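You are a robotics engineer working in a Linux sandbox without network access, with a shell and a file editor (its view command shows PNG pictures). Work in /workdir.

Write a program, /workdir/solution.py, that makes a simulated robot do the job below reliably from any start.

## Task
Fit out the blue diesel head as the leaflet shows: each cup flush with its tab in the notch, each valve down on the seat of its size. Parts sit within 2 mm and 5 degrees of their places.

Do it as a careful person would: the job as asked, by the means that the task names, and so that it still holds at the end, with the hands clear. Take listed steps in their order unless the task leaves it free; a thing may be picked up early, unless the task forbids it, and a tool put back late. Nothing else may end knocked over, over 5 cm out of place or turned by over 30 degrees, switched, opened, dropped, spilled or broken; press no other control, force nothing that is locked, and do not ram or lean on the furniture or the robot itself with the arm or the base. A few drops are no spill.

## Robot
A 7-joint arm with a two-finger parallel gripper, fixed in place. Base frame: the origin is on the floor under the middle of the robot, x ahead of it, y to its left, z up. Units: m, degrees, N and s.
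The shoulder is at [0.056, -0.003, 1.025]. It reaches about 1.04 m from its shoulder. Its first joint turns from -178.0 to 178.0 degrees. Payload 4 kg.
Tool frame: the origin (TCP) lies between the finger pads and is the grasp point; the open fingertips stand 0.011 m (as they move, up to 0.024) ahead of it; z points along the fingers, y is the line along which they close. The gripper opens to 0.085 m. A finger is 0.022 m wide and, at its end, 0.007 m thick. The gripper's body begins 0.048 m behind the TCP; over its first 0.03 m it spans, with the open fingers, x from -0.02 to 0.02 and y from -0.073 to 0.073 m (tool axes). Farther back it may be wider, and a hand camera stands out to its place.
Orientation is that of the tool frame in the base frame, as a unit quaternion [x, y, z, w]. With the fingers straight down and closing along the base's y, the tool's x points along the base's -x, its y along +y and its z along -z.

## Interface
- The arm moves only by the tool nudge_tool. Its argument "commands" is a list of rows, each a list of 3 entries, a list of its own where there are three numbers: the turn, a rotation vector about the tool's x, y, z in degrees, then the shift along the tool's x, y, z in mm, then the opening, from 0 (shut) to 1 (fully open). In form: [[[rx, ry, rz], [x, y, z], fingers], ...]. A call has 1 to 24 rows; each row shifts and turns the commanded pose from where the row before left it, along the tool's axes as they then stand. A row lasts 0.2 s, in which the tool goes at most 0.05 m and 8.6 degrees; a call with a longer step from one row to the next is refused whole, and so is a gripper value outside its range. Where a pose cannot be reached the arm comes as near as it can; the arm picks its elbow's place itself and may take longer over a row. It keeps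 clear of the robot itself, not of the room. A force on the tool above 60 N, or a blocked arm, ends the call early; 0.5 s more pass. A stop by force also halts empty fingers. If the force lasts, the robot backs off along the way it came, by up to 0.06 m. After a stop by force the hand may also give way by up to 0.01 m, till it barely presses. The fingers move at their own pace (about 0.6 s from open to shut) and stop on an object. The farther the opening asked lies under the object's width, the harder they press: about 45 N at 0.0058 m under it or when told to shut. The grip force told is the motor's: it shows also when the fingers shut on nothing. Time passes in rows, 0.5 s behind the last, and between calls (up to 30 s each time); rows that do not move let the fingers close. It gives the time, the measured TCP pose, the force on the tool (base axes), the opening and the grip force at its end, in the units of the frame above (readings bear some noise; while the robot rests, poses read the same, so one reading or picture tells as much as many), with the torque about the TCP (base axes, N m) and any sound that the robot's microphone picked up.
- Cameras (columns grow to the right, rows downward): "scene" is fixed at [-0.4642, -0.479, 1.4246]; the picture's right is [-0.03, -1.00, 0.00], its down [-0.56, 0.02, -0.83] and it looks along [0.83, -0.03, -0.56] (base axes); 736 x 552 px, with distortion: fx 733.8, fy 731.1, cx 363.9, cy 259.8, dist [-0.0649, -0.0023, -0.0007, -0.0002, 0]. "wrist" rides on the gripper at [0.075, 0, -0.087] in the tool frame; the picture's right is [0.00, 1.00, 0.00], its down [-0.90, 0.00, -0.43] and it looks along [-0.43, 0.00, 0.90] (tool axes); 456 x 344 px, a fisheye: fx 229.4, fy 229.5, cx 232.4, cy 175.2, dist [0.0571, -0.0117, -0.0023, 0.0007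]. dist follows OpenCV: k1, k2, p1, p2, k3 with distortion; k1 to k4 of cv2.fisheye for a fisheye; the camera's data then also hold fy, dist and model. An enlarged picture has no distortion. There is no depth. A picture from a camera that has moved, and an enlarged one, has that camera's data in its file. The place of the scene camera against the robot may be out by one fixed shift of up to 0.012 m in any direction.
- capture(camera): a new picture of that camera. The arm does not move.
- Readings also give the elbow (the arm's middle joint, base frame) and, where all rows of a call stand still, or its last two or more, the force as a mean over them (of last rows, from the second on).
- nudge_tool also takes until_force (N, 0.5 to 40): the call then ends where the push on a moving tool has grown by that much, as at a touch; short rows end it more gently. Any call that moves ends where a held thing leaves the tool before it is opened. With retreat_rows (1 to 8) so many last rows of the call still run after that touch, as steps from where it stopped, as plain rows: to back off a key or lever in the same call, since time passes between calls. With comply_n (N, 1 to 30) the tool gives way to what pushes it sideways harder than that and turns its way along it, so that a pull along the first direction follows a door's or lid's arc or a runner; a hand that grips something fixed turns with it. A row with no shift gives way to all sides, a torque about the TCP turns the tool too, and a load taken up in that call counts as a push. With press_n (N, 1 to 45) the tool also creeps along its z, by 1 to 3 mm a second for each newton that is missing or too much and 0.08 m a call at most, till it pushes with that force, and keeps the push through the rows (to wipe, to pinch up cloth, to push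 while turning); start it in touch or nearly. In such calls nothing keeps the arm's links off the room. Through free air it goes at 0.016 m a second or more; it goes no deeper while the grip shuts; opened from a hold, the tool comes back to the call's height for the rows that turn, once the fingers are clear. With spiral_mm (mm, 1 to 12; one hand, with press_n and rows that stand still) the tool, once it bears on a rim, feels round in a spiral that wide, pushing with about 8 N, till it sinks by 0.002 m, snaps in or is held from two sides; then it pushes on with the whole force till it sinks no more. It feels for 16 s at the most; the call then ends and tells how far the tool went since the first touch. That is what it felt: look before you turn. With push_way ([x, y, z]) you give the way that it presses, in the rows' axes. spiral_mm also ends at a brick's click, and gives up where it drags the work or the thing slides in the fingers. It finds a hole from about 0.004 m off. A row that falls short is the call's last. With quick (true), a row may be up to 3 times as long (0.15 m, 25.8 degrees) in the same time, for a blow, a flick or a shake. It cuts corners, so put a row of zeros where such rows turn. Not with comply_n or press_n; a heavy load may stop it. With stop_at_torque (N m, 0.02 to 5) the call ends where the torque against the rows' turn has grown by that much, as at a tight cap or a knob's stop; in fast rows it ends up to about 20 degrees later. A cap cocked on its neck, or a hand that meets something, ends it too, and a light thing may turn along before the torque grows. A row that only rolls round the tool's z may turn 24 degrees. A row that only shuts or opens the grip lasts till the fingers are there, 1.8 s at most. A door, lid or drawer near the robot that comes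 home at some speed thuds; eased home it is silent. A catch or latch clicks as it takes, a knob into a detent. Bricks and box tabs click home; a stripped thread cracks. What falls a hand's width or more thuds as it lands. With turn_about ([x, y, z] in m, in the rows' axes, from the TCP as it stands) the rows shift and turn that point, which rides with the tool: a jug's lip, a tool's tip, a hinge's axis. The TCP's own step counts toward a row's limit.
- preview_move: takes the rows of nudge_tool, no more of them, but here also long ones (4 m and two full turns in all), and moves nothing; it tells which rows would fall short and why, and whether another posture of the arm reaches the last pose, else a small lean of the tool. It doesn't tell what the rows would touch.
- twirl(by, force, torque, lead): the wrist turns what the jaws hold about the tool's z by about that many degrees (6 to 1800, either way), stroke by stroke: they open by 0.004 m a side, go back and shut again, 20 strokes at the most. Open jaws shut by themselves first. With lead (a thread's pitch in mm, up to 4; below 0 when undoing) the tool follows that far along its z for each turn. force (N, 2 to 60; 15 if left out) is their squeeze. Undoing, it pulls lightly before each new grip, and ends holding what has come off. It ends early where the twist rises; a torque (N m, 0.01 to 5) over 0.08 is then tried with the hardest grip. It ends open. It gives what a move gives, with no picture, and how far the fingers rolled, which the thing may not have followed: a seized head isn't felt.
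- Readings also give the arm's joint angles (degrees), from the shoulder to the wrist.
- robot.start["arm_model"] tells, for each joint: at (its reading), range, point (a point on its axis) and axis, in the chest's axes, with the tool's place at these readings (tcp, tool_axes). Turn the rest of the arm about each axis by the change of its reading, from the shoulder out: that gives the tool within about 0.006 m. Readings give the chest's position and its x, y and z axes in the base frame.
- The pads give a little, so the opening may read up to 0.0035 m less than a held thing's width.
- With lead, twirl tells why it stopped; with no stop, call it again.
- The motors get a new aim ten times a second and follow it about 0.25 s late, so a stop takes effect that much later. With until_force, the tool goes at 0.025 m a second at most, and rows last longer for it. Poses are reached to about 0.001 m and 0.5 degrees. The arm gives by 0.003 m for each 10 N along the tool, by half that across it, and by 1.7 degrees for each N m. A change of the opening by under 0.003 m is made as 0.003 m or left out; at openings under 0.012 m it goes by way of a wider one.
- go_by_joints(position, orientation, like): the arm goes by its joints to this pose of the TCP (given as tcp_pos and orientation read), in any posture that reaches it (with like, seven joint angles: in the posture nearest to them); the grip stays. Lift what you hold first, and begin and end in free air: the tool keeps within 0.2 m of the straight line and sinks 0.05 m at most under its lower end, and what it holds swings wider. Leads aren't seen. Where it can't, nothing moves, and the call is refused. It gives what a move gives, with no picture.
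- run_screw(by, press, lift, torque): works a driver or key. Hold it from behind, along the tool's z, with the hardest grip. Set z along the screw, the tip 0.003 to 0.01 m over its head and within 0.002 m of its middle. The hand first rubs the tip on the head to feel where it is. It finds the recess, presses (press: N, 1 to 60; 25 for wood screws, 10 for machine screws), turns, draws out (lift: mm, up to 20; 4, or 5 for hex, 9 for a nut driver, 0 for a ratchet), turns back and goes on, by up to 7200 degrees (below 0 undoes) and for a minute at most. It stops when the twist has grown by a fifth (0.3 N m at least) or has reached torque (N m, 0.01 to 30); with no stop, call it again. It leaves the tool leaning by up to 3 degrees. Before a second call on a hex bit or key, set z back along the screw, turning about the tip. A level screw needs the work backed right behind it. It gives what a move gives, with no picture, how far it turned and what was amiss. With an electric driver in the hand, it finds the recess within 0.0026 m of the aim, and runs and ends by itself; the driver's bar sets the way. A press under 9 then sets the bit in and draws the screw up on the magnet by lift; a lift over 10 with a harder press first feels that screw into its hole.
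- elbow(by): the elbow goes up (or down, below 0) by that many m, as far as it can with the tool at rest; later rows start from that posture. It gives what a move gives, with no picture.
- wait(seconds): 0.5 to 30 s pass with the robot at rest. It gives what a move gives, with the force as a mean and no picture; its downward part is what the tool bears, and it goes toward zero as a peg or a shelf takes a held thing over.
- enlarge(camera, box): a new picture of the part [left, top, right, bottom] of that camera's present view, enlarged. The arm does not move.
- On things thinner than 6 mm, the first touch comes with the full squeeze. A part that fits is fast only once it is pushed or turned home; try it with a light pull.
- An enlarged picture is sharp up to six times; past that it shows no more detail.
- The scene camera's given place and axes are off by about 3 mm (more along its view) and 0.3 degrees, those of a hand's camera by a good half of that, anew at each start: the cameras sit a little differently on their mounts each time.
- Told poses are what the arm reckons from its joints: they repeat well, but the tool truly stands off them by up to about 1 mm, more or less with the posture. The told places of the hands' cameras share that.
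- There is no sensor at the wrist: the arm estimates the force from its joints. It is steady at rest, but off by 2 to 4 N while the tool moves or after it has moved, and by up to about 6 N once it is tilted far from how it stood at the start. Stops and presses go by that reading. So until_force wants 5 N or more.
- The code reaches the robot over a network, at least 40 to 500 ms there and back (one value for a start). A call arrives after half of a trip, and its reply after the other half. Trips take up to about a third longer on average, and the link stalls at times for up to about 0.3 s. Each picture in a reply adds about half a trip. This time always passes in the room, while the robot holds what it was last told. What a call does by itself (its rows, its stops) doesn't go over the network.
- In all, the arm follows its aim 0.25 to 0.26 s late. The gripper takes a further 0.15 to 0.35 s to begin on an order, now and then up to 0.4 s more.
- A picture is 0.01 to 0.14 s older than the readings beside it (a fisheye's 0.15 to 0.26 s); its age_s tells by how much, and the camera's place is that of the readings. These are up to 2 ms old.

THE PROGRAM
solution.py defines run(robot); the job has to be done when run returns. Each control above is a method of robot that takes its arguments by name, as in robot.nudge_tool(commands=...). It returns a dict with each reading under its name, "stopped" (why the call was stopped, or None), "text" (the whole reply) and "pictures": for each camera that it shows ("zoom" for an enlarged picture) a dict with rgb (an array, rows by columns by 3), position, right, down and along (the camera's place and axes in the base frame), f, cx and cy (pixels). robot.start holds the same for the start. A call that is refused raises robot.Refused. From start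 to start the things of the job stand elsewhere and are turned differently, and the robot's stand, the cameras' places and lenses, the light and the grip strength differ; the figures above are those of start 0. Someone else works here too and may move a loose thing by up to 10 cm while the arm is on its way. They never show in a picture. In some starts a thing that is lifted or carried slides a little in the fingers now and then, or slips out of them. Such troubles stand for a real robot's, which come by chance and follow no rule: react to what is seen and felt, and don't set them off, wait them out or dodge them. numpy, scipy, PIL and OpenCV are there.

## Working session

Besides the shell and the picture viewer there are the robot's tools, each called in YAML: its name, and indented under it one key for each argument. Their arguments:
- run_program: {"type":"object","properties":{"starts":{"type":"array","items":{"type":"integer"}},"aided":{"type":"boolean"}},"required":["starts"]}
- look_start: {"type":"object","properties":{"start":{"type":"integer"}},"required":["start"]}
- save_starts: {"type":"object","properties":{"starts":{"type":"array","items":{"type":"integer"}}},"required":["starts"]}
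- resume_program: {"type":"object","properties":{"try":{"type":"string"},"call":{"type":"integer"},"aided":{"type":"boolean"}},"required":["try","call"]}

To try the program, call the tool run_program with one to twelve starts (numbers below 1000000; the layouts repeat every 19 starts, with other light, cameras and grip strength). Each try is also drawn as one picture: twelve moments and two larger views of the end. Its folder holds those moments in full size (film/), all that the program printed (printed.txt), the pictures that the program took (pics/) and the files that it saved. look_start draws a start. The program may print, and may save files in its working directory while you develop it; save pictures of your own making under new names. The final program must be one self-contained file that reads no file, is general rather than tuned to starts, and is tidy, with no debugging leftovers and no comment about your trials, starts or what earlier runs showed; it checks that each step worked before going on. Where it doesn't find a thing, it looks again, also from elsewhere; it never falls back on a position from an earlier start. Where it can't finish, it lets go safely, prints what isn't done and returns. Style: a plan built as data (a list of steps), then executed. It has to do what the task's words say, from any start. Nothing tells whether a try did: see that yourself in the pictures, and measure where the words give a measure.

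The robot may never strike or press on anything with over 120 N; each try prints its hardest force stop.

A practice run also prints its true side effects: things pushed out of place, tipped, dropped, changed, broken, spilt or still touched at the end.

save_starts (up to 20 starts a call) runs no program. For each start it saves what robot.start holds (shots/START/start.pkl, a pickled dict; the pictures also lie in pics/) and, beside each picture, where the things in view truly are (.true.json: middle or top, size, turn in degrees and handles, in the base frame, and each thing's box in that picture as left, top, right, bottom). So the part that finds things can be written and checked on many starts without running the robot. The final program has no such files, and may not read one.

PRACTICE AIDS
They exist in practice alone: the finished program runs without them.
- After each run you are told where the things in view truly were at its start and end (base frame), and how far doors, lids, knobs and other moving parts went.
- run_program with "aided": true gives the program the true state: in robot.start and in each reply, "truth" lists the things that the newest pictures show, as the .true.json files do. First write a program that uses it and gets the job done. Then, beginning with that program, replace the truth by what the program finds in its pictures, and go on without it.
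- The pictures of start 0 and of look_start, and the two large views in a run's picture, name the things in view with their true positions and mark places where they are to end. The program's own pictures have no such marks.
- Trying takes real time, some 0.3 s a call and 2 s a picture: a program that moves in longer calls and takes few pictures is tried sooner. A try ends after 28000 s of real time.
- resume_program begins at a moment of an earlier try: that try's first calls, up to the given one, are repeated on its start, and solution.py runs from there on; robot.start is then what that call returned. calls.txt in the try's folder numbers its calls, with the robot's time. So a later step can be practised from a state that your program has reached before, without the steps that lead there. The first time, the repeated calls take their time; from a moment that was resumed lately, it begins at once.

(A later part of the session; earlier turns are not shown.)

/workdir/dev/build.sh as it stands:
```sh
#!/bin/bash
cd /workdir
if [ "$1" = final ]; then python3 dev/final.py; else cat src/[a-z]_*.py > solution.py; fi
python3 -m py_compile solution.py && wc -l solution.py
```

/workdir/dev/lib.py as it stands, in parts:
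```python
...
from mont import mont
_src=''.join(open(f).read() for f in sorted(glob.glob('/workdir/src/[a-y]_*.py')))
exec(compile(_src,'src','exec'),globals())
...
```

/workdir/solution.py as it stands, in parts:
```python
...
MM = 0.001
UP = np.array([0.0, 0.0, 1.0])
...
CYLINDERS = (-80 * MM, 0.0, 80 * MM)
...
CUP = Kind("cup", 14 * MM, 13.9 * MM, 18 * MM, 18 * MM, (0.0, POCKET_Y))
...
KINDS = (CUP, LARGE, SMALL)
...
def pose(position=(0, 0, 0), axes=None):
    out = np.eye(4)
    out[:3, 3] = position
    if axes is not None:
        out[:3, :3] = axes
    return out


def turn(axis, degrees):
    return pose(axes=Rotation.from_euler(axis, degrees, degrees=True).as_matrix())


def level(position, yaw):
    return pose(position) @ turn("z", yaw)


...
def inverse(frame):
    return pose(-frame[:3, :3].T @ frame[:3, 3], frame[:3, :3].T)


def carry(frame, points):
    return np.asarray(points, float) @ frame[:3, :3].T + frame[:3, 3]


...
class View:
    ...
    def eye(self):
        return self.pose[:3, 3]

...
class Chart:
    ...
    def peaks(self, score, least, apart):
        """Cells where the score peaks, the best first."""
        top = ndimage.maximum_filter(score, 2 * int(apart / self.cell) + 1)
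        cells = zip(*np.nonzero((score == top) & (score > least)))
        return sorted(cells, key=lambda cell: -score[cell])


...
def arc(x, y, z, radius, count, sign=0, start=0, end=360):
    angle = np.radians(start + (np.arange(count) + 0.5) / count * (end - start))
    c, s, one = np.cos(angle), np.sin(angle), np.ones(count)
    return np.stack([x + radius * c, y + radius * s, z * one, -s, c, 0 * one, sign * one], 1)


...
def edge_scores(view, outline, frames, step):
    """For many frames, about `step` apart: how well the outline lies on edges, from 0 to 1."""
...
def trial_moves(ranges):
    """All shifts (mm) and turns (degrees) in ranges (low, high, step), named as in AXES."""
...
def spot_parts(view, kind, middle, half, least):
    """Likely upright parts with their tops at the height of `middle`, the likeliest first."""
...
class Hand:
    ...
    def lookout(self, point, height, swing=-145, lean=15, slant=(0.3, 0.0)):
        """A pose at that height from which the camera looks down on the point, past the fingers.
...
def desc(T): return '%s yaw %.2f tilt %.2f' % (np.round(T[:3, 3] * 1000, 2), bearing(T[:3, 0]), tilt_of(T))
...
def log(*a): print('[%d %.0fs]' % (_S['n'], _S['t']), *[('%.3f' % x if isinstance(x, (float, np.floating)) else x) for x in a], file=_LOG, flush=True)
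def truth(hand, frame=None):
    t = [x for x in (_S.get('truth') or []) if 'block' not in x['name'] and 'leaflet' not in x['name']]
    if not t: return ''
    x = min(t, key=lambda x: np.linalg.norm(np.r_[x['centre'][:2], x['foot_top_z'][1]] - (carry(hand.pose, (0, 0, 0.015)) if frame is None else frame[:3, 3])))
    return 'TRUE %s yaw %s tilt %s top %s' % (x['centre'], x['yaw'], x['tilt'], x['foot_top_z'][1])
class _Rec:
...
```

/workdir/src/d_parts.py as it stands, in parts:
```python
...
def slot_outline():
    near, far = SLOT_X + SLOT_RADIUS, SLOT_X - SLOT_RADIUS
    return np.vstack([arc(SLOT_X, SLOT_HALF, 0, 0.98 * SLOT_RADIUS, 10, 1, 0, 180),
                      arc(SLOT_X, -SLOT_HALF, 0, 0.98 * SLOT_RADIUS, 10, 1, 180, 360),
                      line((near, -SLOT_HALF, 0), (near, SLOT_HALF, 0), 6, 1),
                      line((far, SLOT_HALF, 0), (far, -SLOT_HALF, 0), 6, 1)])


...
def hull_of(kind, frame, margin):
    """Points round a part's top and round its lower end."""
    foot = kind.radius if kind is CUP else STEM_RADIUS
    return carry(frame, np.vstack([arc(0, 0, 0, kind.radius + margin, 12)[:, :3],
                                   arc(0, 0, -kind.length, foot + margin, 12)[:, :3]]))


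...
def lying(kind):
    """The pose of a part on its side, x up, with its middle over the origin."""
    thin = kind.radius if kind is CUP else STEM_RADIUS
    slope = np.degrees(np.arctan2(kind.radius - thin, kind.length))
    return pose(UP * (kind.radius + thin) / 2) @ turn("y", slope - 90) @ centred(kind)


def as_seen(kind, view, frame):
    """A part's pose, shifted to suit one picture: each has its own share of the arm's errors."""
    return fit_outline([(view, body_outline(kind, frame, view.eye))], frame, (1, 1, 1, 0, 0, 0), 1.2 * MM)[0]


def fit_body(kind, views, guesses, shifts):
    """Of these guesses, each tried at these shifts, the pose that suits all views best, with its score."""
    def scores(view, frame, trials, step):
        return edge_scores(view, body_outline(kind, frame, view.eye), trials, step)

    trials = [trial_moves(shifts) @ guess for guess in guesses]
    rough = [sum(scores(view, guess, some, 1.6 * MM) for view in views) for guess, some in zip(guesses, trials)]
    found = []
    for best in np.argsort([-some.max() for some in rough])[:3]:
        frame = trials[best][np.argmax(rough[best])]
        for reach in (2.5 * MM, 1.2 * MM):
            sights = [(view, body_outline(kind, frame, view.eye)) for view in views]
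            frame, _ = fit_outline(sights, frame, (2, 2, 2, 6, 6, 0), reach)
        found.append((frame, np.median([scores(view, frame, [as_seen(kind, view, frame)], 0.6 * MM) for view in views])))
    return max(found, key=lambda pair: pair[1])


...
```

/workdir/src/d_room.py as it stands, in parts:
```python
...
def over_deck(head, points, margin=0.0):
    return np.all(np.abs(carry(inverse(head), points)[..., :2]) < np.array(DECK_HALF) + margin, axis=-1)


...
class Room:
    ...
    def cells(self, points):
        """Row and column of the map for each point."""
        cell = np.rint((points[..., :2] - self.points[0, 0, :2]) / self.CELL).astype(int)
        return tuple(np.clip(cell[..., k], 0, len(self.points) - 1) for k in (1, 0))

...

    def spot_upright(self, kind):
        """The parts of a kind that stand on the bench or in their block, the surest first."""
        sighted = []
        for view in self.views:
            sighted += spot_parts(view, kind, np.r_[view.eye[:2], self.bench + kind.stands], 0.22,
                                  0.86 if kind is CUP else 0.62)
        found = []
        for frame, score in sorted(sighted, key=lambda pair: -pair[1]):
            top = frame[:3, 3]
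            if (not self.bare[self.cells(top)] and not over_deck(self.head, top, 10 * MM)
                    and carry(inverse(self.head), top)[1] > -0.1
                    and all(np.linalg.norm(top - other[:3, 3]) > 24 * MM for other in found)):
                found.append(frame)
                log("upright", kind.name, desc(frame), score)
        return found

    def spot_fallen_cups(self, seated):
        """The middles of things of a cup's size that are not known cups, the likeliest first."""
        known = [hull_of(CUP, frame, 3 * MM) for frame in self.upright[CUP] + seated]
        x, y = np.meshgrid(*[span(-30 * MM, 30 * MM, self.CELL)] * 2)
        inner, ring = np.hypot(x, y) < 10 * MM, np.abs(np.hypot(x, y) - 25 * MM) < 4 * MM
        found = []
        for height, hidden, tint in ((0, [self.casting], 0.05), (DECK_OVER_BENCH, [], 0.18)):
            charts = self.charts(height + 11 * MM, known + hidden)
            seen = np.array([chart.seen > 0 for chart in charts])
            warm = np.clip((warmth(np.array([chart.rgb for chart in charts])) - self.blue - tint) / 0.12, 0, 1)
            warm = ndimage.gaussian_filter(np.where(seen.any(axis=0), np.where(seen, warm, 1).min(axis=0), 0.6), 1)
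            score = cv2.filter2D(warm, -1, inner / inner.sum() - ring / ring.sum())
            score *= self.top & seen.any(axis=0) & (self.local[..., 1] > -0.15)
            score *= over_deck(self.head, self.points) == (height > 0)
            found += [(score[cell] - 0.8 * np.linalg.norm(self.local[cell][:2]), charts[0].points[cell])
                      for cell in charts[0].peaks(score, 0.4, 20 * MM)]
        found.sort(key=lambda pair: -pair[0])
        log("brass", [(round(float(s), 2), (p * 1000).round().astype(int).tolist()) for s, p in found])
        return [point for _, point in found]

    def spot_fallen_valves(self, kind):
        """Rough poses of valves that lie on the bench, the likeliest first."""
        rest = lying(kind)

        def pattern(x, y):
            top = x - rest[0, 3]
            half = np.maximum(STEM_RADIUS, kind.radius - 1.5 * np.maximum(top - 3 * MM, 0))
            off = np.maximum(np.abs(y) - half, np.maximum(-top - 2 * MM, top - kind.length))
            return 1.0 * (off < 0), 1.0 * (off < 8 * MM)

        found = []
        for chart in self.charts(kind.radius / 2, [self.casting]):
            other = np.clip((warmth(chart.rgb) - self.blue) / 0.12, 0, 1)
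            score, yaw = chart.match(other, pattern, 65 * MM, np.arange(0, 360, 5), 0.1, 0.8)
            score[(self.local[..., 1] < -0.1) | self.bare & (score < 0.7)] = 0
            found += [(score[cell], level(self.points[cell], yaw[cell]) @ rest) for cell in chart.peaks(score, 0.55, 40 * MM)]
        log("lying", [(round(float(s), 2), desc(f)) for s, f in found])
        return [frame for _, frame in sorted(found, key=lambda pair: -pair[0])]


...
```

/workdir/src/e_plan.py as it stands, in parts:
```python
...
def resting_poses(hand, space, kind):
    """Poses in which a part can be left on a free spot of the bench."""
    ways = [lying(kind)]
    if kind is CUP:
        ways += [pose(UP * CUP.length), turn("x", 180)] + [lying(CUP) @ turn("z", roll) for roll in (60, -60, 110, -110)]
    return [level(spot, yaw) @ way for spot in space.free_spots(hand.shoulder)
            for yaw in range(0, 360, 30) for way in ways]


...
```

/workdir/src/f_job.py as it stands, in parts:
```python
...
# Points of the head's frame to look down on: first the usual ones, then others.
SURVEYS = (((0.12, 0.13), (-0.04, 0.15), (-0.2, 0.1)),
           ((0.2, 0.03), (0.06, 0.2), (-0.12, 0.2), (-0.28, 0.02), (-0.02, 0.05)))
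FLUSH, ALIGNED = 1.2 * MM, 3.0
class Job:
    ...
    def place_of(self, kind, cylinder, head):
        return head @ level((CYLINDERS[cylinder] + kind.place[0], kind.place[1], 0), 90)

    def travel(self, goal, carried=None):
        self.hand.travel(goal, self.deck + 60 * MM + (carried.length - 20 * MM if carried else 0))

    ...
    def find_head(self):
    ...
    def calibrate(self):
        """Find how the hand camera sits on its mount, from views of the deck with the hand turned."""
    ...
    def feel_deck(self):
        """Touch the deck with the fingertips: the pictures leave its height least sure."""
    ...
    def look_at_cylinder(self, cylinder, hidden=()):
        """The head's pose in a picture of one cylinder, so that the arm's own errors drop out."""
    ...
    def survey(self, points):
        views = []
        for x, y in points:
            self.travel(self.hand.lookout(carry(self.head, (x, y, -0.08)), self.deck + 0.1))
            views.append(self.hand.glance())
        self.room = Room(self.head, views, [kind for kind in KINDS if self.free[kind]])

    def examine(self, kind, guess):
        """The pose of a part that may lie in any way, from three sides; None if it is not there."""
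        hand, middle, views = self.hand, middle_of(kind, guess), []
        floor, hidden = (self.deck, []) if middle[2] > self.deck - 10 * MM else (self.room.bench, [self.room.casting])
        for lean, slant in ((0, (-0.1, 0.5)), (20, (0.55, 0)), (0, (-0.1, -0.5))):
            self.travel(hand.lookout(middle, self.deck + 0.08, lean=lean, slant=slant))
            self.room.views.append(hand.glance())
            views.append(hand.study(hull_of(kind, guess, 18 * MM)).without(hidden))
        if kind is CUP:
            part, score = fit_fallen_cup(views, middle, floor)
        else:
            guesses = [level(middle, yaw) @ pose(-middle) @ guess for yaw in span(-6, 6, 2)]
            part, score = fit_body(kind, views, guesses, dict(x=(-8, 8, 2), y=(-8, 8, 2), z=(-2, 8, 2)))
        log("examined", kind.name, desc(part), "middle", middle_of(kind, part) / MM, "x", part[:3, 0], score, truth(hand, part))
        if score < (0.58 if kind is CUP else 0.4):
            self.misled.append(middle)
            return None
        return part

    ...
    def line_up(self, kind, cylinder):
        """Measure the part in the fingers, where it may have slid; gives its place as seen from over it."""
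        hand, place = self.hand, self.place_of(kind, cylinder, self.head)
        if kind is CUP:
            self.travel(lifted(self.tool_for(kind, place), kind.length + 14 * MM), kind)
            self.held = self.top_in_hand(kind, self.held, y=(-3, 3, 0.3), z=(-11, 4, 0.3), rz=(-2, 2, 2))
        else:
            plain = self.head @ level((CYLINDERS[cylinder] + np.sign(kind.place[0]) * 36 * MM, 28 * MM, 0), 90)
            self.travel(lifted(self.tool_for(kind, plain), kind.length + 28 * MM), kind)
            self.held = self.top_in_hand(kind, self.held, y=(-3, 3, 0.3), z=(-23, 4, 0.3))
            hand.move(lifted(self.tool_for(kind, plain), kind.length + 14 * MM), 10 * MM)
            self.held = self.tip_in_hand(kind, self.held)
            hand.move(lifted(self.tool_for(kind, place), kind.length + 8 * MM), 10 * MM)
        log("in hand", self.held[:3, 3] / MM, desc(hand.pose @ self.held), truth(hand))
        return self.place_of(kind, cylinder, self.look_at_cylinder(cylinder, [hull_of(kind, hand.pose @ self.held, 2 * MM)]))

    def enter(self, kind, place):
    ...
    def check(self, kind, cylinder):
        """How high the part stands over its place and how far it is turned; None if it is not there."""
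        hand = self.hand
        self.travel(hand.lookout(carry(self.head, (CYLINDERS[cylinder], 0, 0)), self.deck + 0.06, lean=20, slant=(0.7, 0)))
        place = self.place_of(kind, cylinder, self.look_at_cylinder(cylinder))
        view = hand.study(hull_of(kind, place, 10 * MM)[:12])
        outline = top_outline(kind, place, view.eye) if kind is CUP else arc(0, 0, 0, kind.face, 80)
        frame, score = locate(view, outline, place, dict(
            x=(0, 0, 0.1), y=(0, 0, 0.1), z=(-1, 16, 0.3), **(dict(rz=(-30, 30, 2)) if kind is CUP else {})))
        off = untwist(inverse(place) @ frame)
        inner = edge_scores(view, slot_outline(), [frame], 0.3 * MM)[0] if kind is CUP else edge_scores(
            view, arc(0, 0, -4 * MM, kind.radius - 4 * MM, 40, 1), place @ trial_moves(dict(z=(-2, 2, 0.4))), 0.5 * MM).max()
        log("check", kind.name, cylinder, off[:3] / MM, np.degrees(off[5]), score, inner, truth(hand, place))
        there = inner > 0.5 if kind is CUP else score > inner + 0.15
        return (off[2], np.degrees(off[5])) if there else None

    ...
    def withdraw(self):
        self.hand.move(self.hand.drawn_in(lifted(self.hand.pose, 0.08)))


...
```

```bash
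cd /workdir; cp -r src bak/src_$(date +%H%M); python3 - <<'E'
p='src/d_room.py'; s=open(p).read()
old=s[s.index("    def spot_upright(self, kind):"):s.index("    def spot_fallen_cups")]
new='''    def spot_upright(self, kind):
        """The parts of a kind that stand on the bench or in their block, the surest first.

        Sightings add up: only what truly lies at the part's height shows at one place in all pictures.
        """
        least, enough = (0.86, 0.0) if kind is CUP else (0.35, 0.27)
        sighted = []
        for view in self.views:
            sighted += spot_parts(view, kind, np.r_[view.eye[:2], self.bench + kind.stands], 0.22, least)
        tops = np.reshape([frame[:3, 3] for frame, _ in sighted], (-1, 3))
        scores = np.array([score - least for _, score in sighted])
        support = (np.linalg.norm(tops - tops[:, None], axis=-1) < 4 * MM) @ scores
        found = []
        for index in np.argsort(-support - 0.1 * scores):
            top = tops[index]
            if (support[index] > enough and not self.bare[self.cells(top)]
                    and not over_deck(self.head, top, 10 * MM) and carry(inverse(self.head), top)[1] > -0.1
                    and all(np.linalg.norm(top - other[:3, 3]) > 24 * MM for other in found)):
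                found.append(sighted[index][0])
                log("upright", kind.name, desc(found[-1]), scores[index] + least, support[index])
        return found

'''
s=s.replace(old,new); open(p,'w').write(s)
p='src/f_job.py'; s=open(p).read()
s=s.replace('''SURVEYS = (((0.12, 0.13), (-0.04, 0.15), (-0.2, 0.1)),
           ((0.2, 0.03), (0.06, 0.2), (-0.12, 0.2), (-0.28, 0.02), (-0.02, 0.05)))''','''SURVEYS = (((0.24, 0.08), (0.12, 0.13), (-0.04, 0.15), (-0.2, 0.1)),
           ((0.2, 0.03), (0.28, 0.14), (0.06, 0.2), (-0.12, 0.2), (-0.28, 0.02), (-0.02, 0.05)))''')
open(p,'w').write(s)
E
cat > dev/exp_survey.py <<'E'

def run(robot):
    robot=_Rec(robot)
    job=Job(robot); job.find_head(); job.calibrate(); job.feel_deck()
    for pts in SURVEYS:
        log('SURVEY'); job.survey(pts)
        log('eyes',[carry(inverse(job.head),v.eye).round(2).tolist() for v in job.room.views])
        print([len(job.room.upright[k]) for k in KINDS])
    job.withdraw()
E
cat src/[a-z]_*.py dev/exp_survey.py > solution.py; python3 -m py_compile solution.py
```

```text
(no output)
```

run_program:
  starts: [6,27,33,35,40,44]

```text
start 6: the program ran to its end; ended at 77 s after 37 calls; force stops 0; side effects: none; picture: runs/027_start6/film.png
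truly, at the start (base frame, m): large intake valve middle [0.335, -0.427, 0.795], turned -137.0 degrees; small exhaust valve middle [0.375, -0.389, 0.795], turned -137.0 degrees; precombustion cup middle [0.207, -0.533, 0.749], turned -117.0 degrees; large intake valve middle [0.339, -0.35, 0.795], turned -137.0 degrees; small exhaust valve middle [0.295, -0.464, 0.795], turned -137.0 degrees; precombustion cup middle [0.151, -0.605, 0.749], turned -139.0 degrees; large intake valve middle [0.258, -0.424, 0.795], turned -137.0 degrees; small exhaust valve middle [0.298, -0.387, 0.795], turned -137.0 degrees; precombustion cup middle [0.106, -0.675, 0.749], turned -70.0 degrees; valve block middle [0.317, -0.407, 0.76], turned -137.0 degrees
truly, at the end (base frame, m): large intake valve middle [0.335, -0.427, 0.795], turned -137.0 degrees; small exhaust valve middle [0.375, -0.389, 0.795], turned -137.0 degrees; precombustion cup middle [0.207, -0.533, 0.749], turned -117.0 degrees; large intake valve middle [0.339, -0.35, 0.795], turned -137.0 degrees; small exhaust valve middle [0.295, -0.464, 0.795], turned -137.0 degrees; precombustion cup middle [0.151, -0.605, 0.749], turned -139.0 degrees; large intake valve middle [0.258, -0.424, 0.795], turned -137.0 degrees; small exhaust valve middle [0.298, -0.387, 0.795], turned -137.0 degrees; precombustion cup middle [0.106, -0.675, 0.749], turned -70.0 degrees; leaflet middle [0.416, -0.781, 0.873], turned -137.0 degrees; valve block middle [0.317, -0.407, 0.76], turned -137.0 degrees; new gear middle [0.066, -0.903, 0.778], turned -135.0 degrees
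[3, 3, 4]
[3, 3, 4]

start 27: the program ran to its end; ended at 82 s after 37 calls; force stops 0; side effects: none; picture: runs/027_start27/film.png
truly, at the start (base frame, m): large intake valve middle [0.345, -0.441, 0.795], turned -128.0 degrees; small exhaust valve middle [0.379, -0.398, 0.795], turned -128.0 degrees; precombustion cup middle [0.236, -0.555, 0.749], turned -111.0 degrees; large intake valve middle [0.337, -0.364, 0.795], turned -128.0 degrees; small exhaust valve middle [0.311, -0.484, 0.795], turned -128.0 degrees; precombustion cup middle [0.15, -0.613, 0.749], turned -170.0 degrees; large intake valve middle [0.269, -0.45, 0.795], turned -128.0 degrees; small exhaust valve middle [0.303, -0.407, 0.795], turned -128.0 degrees; precombustion cup middle [0.068, -0.705, 0.749], turned -96.0 degrees
truly, at the end (base frame, m): large intake valve middle [0.345, -0.441, 0.795], turned -128.0 degrees; small exhaust valve middle [0.379, -0.398, 0.795], turned -128.0 degrees; precombustion cup middle [0.236, -0.555, 0.749], turned -111.0 degrees; large intake valve middle [0.337, -0.364, 0.795], turned -128.0 degrees; small exhaust valve middle [0.311, -0.484, 0.795], turned -128.0 degrees; precombustion cup middle [0.15, -0.613, 0.749], turned -170.0 degrees; large intake valve middle [0.269, -0.45, 0.795], turned -128.0 degrees; small exhaust valve middle [0.303, -0.407, 0.795], turned -128.0 degrees; precombustion cup middle [0.068, -0.705, 0.749], turned -96.0 degrees; leaflet middle [0.447, -0.763, 0.873], turned -136.0 degrees; valve block middle [0.324, -0.424, 0.76], turned -128.0 degrees; new gear middle [0.066, -0.903, 0.778], turned -135.0 degrees
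[3, 3, 3]
[3, 3, 4]

start 33: the program ran to its end; ended at 78 s after 37 calls; force stops 0; side effects: none; picture: runs/027_start33/film.png
truly, at the start (base frame, m): large intake valve middle [0.36, -0.432, 0.795], turned -134.0 degrees; small exhaust valve middle [0.398, -0.393, 0.795], turned -134.0 degrees; precombustion cup middle [0.229, -0.549, 0.749], turned -112.0 degrees; large intake valve middle [0.36, -0.355, 0.795], turned -134.0 degrees; small exhaust valve middle [0.321, -0.472, 0.795], turned -134.0 degrees; precombustion cup middle [0.127, -0.715, 0.749], turned 179.0 degrees; large intake valve middle [0.283, -0.434, 0.795], turned -134.0 degrees; small exhaust valve middle [0.321, -0.395, 0.795], turned -134.0 degrees; precombustion cup middle [0.133, -0.581, 0.749], turned -95.0 degrees; valve block middle [0.341, -0.414, 0.76], turned -134.0 degrees
truly, at the end (base frame, m): large intake valve middle [0.36, -0.432, 0.795], turned -134.0 degrees; small exhaust valve middle [0.398, -0.393, 0.795], turned -134.0 degrees; precombustion cup middle [0.229, -0.549, 0.749], turned -112.0 degrees; large intake valve middle [0.36, -0.355, 0.795], turned -134.0 degrees; small exhaust valve middle [0.321, -0.472, 0.795], turned -134.0 degrees; precombustion cup middle [0.127, -0.715, 0.749], turned 179.0 degrees; large intake valve middle [0.283, -0.434, 0.795], turned -134.0 degrees; small exhaust valve middle [0.321, -0.395, 0.795], turned -134.0 degrees; precombustion cup middle [0.133, -0.581, 0.749], turned -95.0 degrees; leaflet middle [0.476, -0.725, 0.873], turned -137.0 degrees; valve block middle [0.341, -0.414, 0.76], turned -134.0 degrees; new gear middle [0.066, -0.903, 0.778], turned -135.0 degrees
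[3, 3, 5]
[3, 3, 5]

start 35: the program ran to its end; ended at 82 s after 37 calls; force stops 0; side effects: none; picture: runs/027_start35/film.png
truly, at the start (base frame, m): large intake valve middle [0.357, -0.444, 0.795], turned -134.0 degrees; small exhaust valve middle [0.395, -0.404, 0.795], turned -134.0 degrees; precombustion cup middle [0.205, -0.534, 0.749], turned -114.0 degrees; large intake valve middle [0.356, -0.367, 0.795], turned -134.0 degrees; small exhaust valve middle [0.319, -0.484, 0.795], turned -134.0 degrees; precombustion cup middle [0.118, -0.609, 0.749], turned -130.0 degrees; large intake valve middle [0.28, -0.447, 0.795], turned -134.0 degrees; small exhaust valve middle [0.318, -0.407, 0.795], turned -134.0 degrees; precombustion cup middle [0.121, -0.788, 0.749], turned -65.0 degrees; valve block middle [0.337, -0.425, 0.76], turned -134.0 degrees
truly, at the end (base frame, m): large intake valve middle [0.357, -0.444, 0.795], turned -134.0 degrees; small exhaust valve middle [0.395, -0.404, 0.795], turned -134.0 degrees; precombustion cup middle [0.205, -0.534, 0.749], turned -114.0 degrees; large intake valve middle [0.356, -0.367, 0.795], turned -134.0 degrees; small exhaust valve middle [0.319, -0.484, 0.795], turned -134.0 degrees; precombustion cup middle [0.118, -0.609, 0.749], turned -130.0 degrees; large intake valve middle [0.28, -0.447, 0.795], turned -134.0 degrees; small exhaust valve middle [0.318, -0.407, 0.795], turned -134.0 degrees; precombustion cup middle [0.121, -0.788, 0.749], turned -65.0 degrees; leaflet middle [0.483, -0.724, 0.873], turned -137.0 degrees; valve block middle [0.337, -0.425, 0.76], turned -134.0 degrees; new gear middle [0.066, -0.903, 0.778], turned -135.0 degrees
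[3, 3, 3]
[3, 3, 4]

start 40: the program ran to its end; ended at 80 s after 37 calls; force stops 0; side effects: none; picture: runs/027_start40/film.png
truly, at the start (base frame, m): large intake valve middle [0.36, -0.432, 0.795], turned -137.0 degrees; small exhaust valve middle [0.4, -0.395, 0.795], turned -137.0 degrees; precombustion cup middle [0.243, -0.532, 0.749], turned -79.0 degrees; large intake valve middle [0.363, -0.355, 0.795], turned -137.0 degrees; small exhaust valve middle [0.32, -0.47, 0.795], turned -137.0 degrees; precombustion cup middle [0.201, -0.574, 0.749], turned -130.0 degrees; large intake valve middle [0.283, -0.431, 0.795], turned -137.0 degrees; small exhaust valve middle [0.323, -0.393, 0.795], turned -137.0 degrees; precombustion cup middle [0.16, -0.739, 0.749], turned -80.0 degrees; valve block middle [0.342, -0.413, 0.76], turned -137.0 degrees
truly, at the end (base frame, m): large intake valve middle [0.36, -0.432, 0.795], turned -137.0 degrees; small exhaust valve middle [0.4, -0.395, 0.795], turned -137.0 degrees; precombustion cup middle [0.243, -0.532, 0.749], turned -79.0 degrees; large intake valve middle [0.363, -0.355, 0.795], turned -137.0 degrees; small exhaust valve middle [0.32, -0.47, 0.795], turned -137.0 degrees; precombustion cup middle [0.201, -0.574, 0.749], turned -130.0 degrees; large intake valve middle [0.283, -0.431, 0.795], turned -137.0 degrees; small exhaust valve middle [0.323, -0.393, 0.795], turned -137.0 degrees; precombustion cup middle [0.16, -0.739, 0.749], turned -80.0 degrees; leaflet middle [0.472, -0.734, 0.873], turned -136.0 degrees; valve block middle [0.342, -0.413, 0.76], turned -137.0 degrees; new gear middle [0.066, -0.903, 0.778], turned -135.0 degrees
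[3, 3, 3]
[3, 3, 3]

start 44: the program ran to its end; ended at 76 s after 37 calls; force stops 0; side effects: none; picture: runs/027_start44/film.png
truly, at the start (base frame, m): large intake valve middle [0.335, -0.427, 0.795], turned -137.0 degrees; small exhaust valve middle [0.375, -0.389, 0.795], turned -137.0 degrees; precombustion cup middle [0.207, -0.533, 0.749], turned -117.0 degrees; large intake valve middle [0.339, -0.35, 0.795], turned -137.0 degrees; small exhaust valve middle [0.295, -0.464, 0.795], turned -137.0 degrees; precombustion cup middle [0.151, -0.605, 0.749], turned -139.0 degrees; large intake valve middle [0.258, -0.424, 0.795], turned -137.0 degrees; small exhaust valve middle [0.298, -0.387, 0.795], turned -137.0 degrees; precombustion cup middle [0.106, -0.675, 0.749], turned -70.0 degrees; valve block middle [0.317, -0.407, 0.76], turned -137.0 degrees
truly, at the end (base frame, m): large intake valve middle [0.335, -0.427, 0.795], turned -137.0 degrees; small exhaust valve middle [0.375, -0.389, 0.795], turned -137.0 degrees; precombustion cup middle [0.207, -0.533, 0.749], turned -117.0 degrees; large intake valve middle [0.339, -0.35, 0.795], turned -137.0 degrees; small exhaust valve middle [0.295, -0.464, 0.795], turned -137.0 degrees; precombustion cup middle [0.151, -0.605, 0.749], turned -139.0 degrees; large intake valve middle [0.258, -0.424, 0.795], turned -137.0 degrees; small exhaust valve middle [0.298, -0.387, 0.795], turned -137.0 degrees; precombustion cup middle [0.106, -0.675, 0.749], turned -70.0 degrees; leaflet middle [0.416, -0.781, 0.873], turned -137.0 degrees; valve block middle [0.317, -0.407, 0.76], turned -137.0 degrees; new gear middle [0.066, -0.903, 0.778], turned -135.0 degrees
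[3, 3, 3]
[3, 3, 3]
```

```bash
cd /workdir; for d in runs/027_*; do echo $d; grep -E "SURVEY|upright (s|l)" $d/log.txt | sed -E 's/^\[[^]]*\] //; s/upright //; s/ valve//; s/ yaw.*tilt 0.00//; s/\.[0-9]+ +/ /g; s/ +8[0-9]+[.0-9]* *\]/]/' | tr '\n' '|'; echo; done; grep eyes runs/027_start6/log.txt
```

```text
runs/027_start27
SURVEY|large [ 344 -441] 0 1.124|large [ 267 -451] 0 1.097|large [ 335 -364] 0 0.853|small [ 310.   -484] 0 1.007|small [ 301 -407] 0 0.883|small [ 378 -397] 0 0.860|SURVEY|large [ 343 -441] 0 1.561|large [ 267 -451] 0 1.193|large [ 335 -364] 0 0.699|small [ 309 -485] 0 1.271|small [ 378 -397] 0 0.952|small [ 301 -408] 0 0.866|small [ 343 -438] 0 0.336|
runs/027_start33
SURVEY|large [ 360 -433] 0 1.312|large [ 284 -434] 0 1.149|large [ 360 -355] 0 0.668|small [ 322 -472] 0 0.990|small [ 322 -394] 0 0.827|small [ 399 -393] 0 0.672|small [ 358 -428] 0 0.345|small [ 280 -434] 0 0.275|SURVEY|large [ 359 -432] 0 1.474|large [ 282 -434] 0 1.242|large [ 359 -355] 0 1.086|small [ 399 -393] 0 1.366|small [ 322 -473] 0 1.265|small [ 321 -394] 0 0.677|small [ 356 -354] 0 0.348|small [ 358 -428] 0 0.284|
runs/027_start35
SURVEY|large [ 357 -443] 0 1.338|large [ 280 -446] 0 1.105|large [ 356 -366] 0 0.813|small [ 319 -483] 0 0.899|small [ 318 -406] 0 0.800|small [ 395 -403] 0 0.700|SURVEY|large [ 356 -443] 0 1.476|large [ 280 -446] 0 1.354|large [ 356 -366] 0 1.123|small [ 319 -483] 0 1.137|small [ 395 -403] 0 1.079|small [ 317 -406] 0 0.888|small [ 280 -441] 0 0.297|
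runs/027_start40
SURVEY|large [ 361 -432] 0 1.370|large [ 284 -430] 0 1.167|large [ 364 -355] 0 0.738|small [ 401 -394] 0 0.908|small [ 321 -469] 0 0.898|small [ 325 -392] 0 0.849|SURVEY|large [ 360 -432] 0 1.368|large [ 283 -430] 0 1.251|large [ 364 -354] 0 1.079|small [ 402 -394] 0 1.358|small [ 321 -470] 0 1.182|small [ 324 -392] 0 0.780|
runs/027_start44
SURVEY|large [ 256 -423] 0 1.124|large [ 333 -425] 0 1.056|large [ 336 -349] 0 0.574|small [ 293 -463] 0 0.958|small [ 373 -388] 0 0.949|small [ 297 -386] 0 0.838|SURVEY|large [ 334 -425] 0 1.578|large [ 256 -423] 0 1.050|large [ 337 -349] 0 0.598|small [ 294 -463] 0 1.225|small [ 373 -387] 0 0.949|small [ 297 -385] 0 0.541|
runs/027_start6
SURVEY|large [ 259 -425] 0 1.135|large [ 335 -427] 0 1.132|large [ 339 -351] 0 0.607|small [ 376 -389] 0 1.011|small [ 295 -465] 0 0.907|small [ 298 -387] 0 0.865|small [ 255 -426] 0 0.286|SURVEY|large [ 335 -427] 0 1.469|large [ 259 -424] 0 1.105|large [ 339 -350] 0 0.687|small [ 295 -464] 0 1.155|small [ 375 -389] 0 0.713|small [ 298 -388] 0 0.588|small [ 334 -423] 0 0.336|
[24 43s] eyes [[0.2, 0.14, 0.16], [0.09, 0.2, 0.16], [-0.04, 0.23, 0.16], [-0.19, 0.17, 0.17]]
[36 66s] eyes [[0.16, 0.1, 0.16], [0.24, 0.2, 0.16], [0.05, 0.27, 0.17], [-0.11, 0.27, 0.16], [-0.23, 0.15, 0.16], [-0.03, 0.12, 0.17]]
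```

```bash
cd /workdir; cat > dev/final.py <<'E'
import ast, glob, re
src=''.join(open(f).read() for f in sorted(glob.glob('/workdir/src/[a-y]_*.py')))
drop=set()
for node in ast.walk(ast.parse(src)):
    if isinstance(node,ast.Expr) and isinstance(node.value,ast.Call) and getattr(node.value.func,'id','')=='log':
        drop|=set(range(node.lineno,node.end_lineno+1))
out=''.join(l for i,l in enumerate(src.splitlines(True),1) if i not in drop)
out=re.sub(r'\n+(# -{64} )',r'\n\n\n\1',out).rstrip()+'\n'
assert not re.search(r'\b(truth|desc)\(|[^.]\blog\(',out)
open('/workdir/solution.py','w').write(out)
E
dev/build.sh final; awk 'length>120{print FILENAME": "FNR": "length}' solution.py; python3 -m pyflakes solution.py 2>&1 | head; python3 -m pycodestyle --max-line-length=120 solution.py 2>&1 | head -20
python3 - <<'E'
import ast,re
s=open('/workdir/solution.py').read(); t=ast.parse(s)
# unused names
for f in ast.walk(t):
    if isinstance(f,ast.FunctionDef):
        st={n.id for n in ast.walk(f) if isinstance(n,ast.Name) and isinstance(n.ctx,ast.Store)}|{a.arg for a in f.args.args}
        ld={n.id for n in ast.walk(f) if isinstance(n,ast.Name) and isinstance(n.ctx,ast.Load)}
        u=st-ld-{'_','self'}
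        if u: print('unused in',f.name,u)
        if len(re.findall(r'\b'+f.name+r'\b',s))<2: print('never called',f.name)
for n in t.body:
    if isinstance(n,ast.Assign):
        for x in ast.walk(n.targets[0]):
            if isinstance(x,ast.Name) and len(re.findall(r'\b'+x.id+r'\b',s))<2: print('unused const',x.id)
for a in set(re.findall(r'self\.(\w+)',s)):
    if len(re.findall(r'\.'+a+r'\b',s))<2 and not re.search(r'def '+a,s): print('attr once',a)
E
```

```text
1589 solution.py
solution.py: 577: 121
solution.py: 708: 126
solution.py: 1078: 121
solution.py: 1446: 125
solution.py: 1482: 123
solution.py: 1490: 125
python3.13: No module named pyflakes
python3.13: No module named pycodestyle
never called run
attr once HALF
attr once MARGINS
```

```bash
cd /workdir; python3 - <<'E'
def sub(p,*pairs):
    s=open(p).read()
    for a,b in pairs:
        assert s.count(a)==1,(p,a,s.count(a))
        s=s.replace(a,b)
    open(p,'w').write(s)
sub('src/d_parts.py',
('''        found.append((frame, np.median([scores(view, frame, [as_seen(kind, view, frame)], 0.6 * MM) for view in views])))
''','''        fine = [scores(view, frame, [as_seen(kind, view, frame)], 0.6 * MM) for view in views]
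        found.append((frame, np.median(fine)))
'''))
sub('src/d_room.py',
('''            found += [(score[cell], level(self.points[cell], yaw[cell]) @ rest) for cell in chart.peaks(score, 0.55, 40 * MM)]
''','''            found += [(score[cell], level(self.points[cell], yaw[cell]) @ rest)
                      for cell in chart.peaks(score, 0.55, 40 * MM)]
'''))
sub('src/e_plan.py',
('''        ways += [pose(UP * CUP.length), turn("x", 180)] + [lying(CUP) @ turn("z", roll) for roll in (60, -60, 110, -110)]
''','''        ways += [pose(UP * CUP.length), turn("x", 180)]
        ways += [lying(CUP) @ turn("z", roll) for roll in (60, -60, 110, -110)]
'''))
sub('src/f_job.py',
('''        return self.place_of(kind, cylinder, self.look_at_cylinder(cylinder, [hull_of(kind, hand.pose @ self.held, 2 * MM)]))
''','''        head = self.look_at_cylinder(cylinder, [hull_of(kind, hand.pose @ self.held, 2 * MM)])
        return self.place_of(kind, cylinder, head)
'''),
('''        self.travel(hand.lookout(carry(self.head, (CYLINDERS[cylinder], 0, 0)), self.deck + 0.06, lean=20, slant=(0.7, 0)))
''','''        middle = carry(self.head, (CYLINDERS[cylinder], 0, 0))
        self.travel(hand.lookout(middle, self.deck + 0.06, lean=20, slant=(0.7, 0)))
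'''),
('''        inner = edge_scores(view, slot_outline(), [frame], 0.3 * MM)[0] if kind is CUP else edge_scores(
            view, arc(0, 0, -4 * MM, kind.radius - 4 * MM, 40, 1), place @ trial_moves(dict(z=(-2, 2, 0.4))), 0.5 * MM).max()
        log("check", kind.name, cylinder, off[:3] / MM, np.degrees(off[5]), score, inner, truth(hand, place))
        there = inner > 0.5 if kind is CUP else score > inner + 0.15
''','''        if kind is CUP:
            inner = edge_scores(view, slot_outline(), [frame], 0.3 * MM)[0]
            there = inner > 0.5
        else:
            throat = arc(0, 0, -4 * MM, kind.radius - 4 * MM, 40, 1)    # it shows in an empty seat alone
            inner = edge_scores(view, throat, place @ trial_moves(dict(z=(-2, 2, 0.4))), 0.5 * MM).max()
            there = score > inner + 0.15
        log("check", kind.name, cylinder, off[:3] / MM, np.degrees(off[5]), score, inner, truth(hand, place))
'''))
E
dev/build.sh final;  awk 'length>120{print FILENAME": "FNR": "length}' solution.py; dev/build.sh; cat dev/stat.py dev/ev.sh
```

```text
1598 solution.py
1656 solution.py
import sys,glob,re,numpy as np
def nums(s): return [float(x) for x in re.findall(r'-?\d+\.\d*(?:e-?\d+)?|-?\d+',s)]
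for d in sorted(sum([glob.glob('/workdir/runs/%s*'%a) for a in sys.argv[1:]],[])):
    L=open(d+'/log.txt').read().split('\n')
    g=lambda k:[l.split(k,1)[1] for l in L if '] '+k in l]
    m=nums(g('mount')[0]); felt=nums(g('felt')[0])[0]
    first=g('first'); tih=[nums(l)[-1] for l in g('top in hand')]; tip=[nums(l)[-1] for l in g('tip')]
    slide=max(-nums(l)[2] for l in g('top in hand'))
    ch=[nums(l) for l in g('check cup')][-3:]
    cv=[nums(l) for l in g('check large valve')+g('check small valve')]
    hh=[nums(l)[-1] for l in g('head here')]
    print(d[-11:],'yaw %.2f felt %.1f'%(m[9],felt),'miss',sum('False' in l for l in first),'spi',len(g('spiral')),'tch',len(g('! touched')),'press',len(g('press')),'down',len(g('set down')),'tih %.2f tip %.2f hh %.2f slide %.0f'%(min(tih),min(tip),min(hh),slide),'ang',[round(c[4],1) for c in ch],'vz %.1f vs %.2f'%(max(c[3] for c in cv),min(c[5]-c[6] for c in cv)))
#!/bin/bash
for r in /workdir/runs/$1*; do echo == $r; grep -E "${2:-TUMB|TROUB|brass|lying|examined|plan.*(inf|336|[0-9][0-9]$)|set down|left|measure fallen|NOTE|!|spiral}" $r/log.txt | sed 's/  */ /g; s/\.\([0-9]\)[0-9]* /.\1 /g' | cut -c1-${3:-210}; done
```

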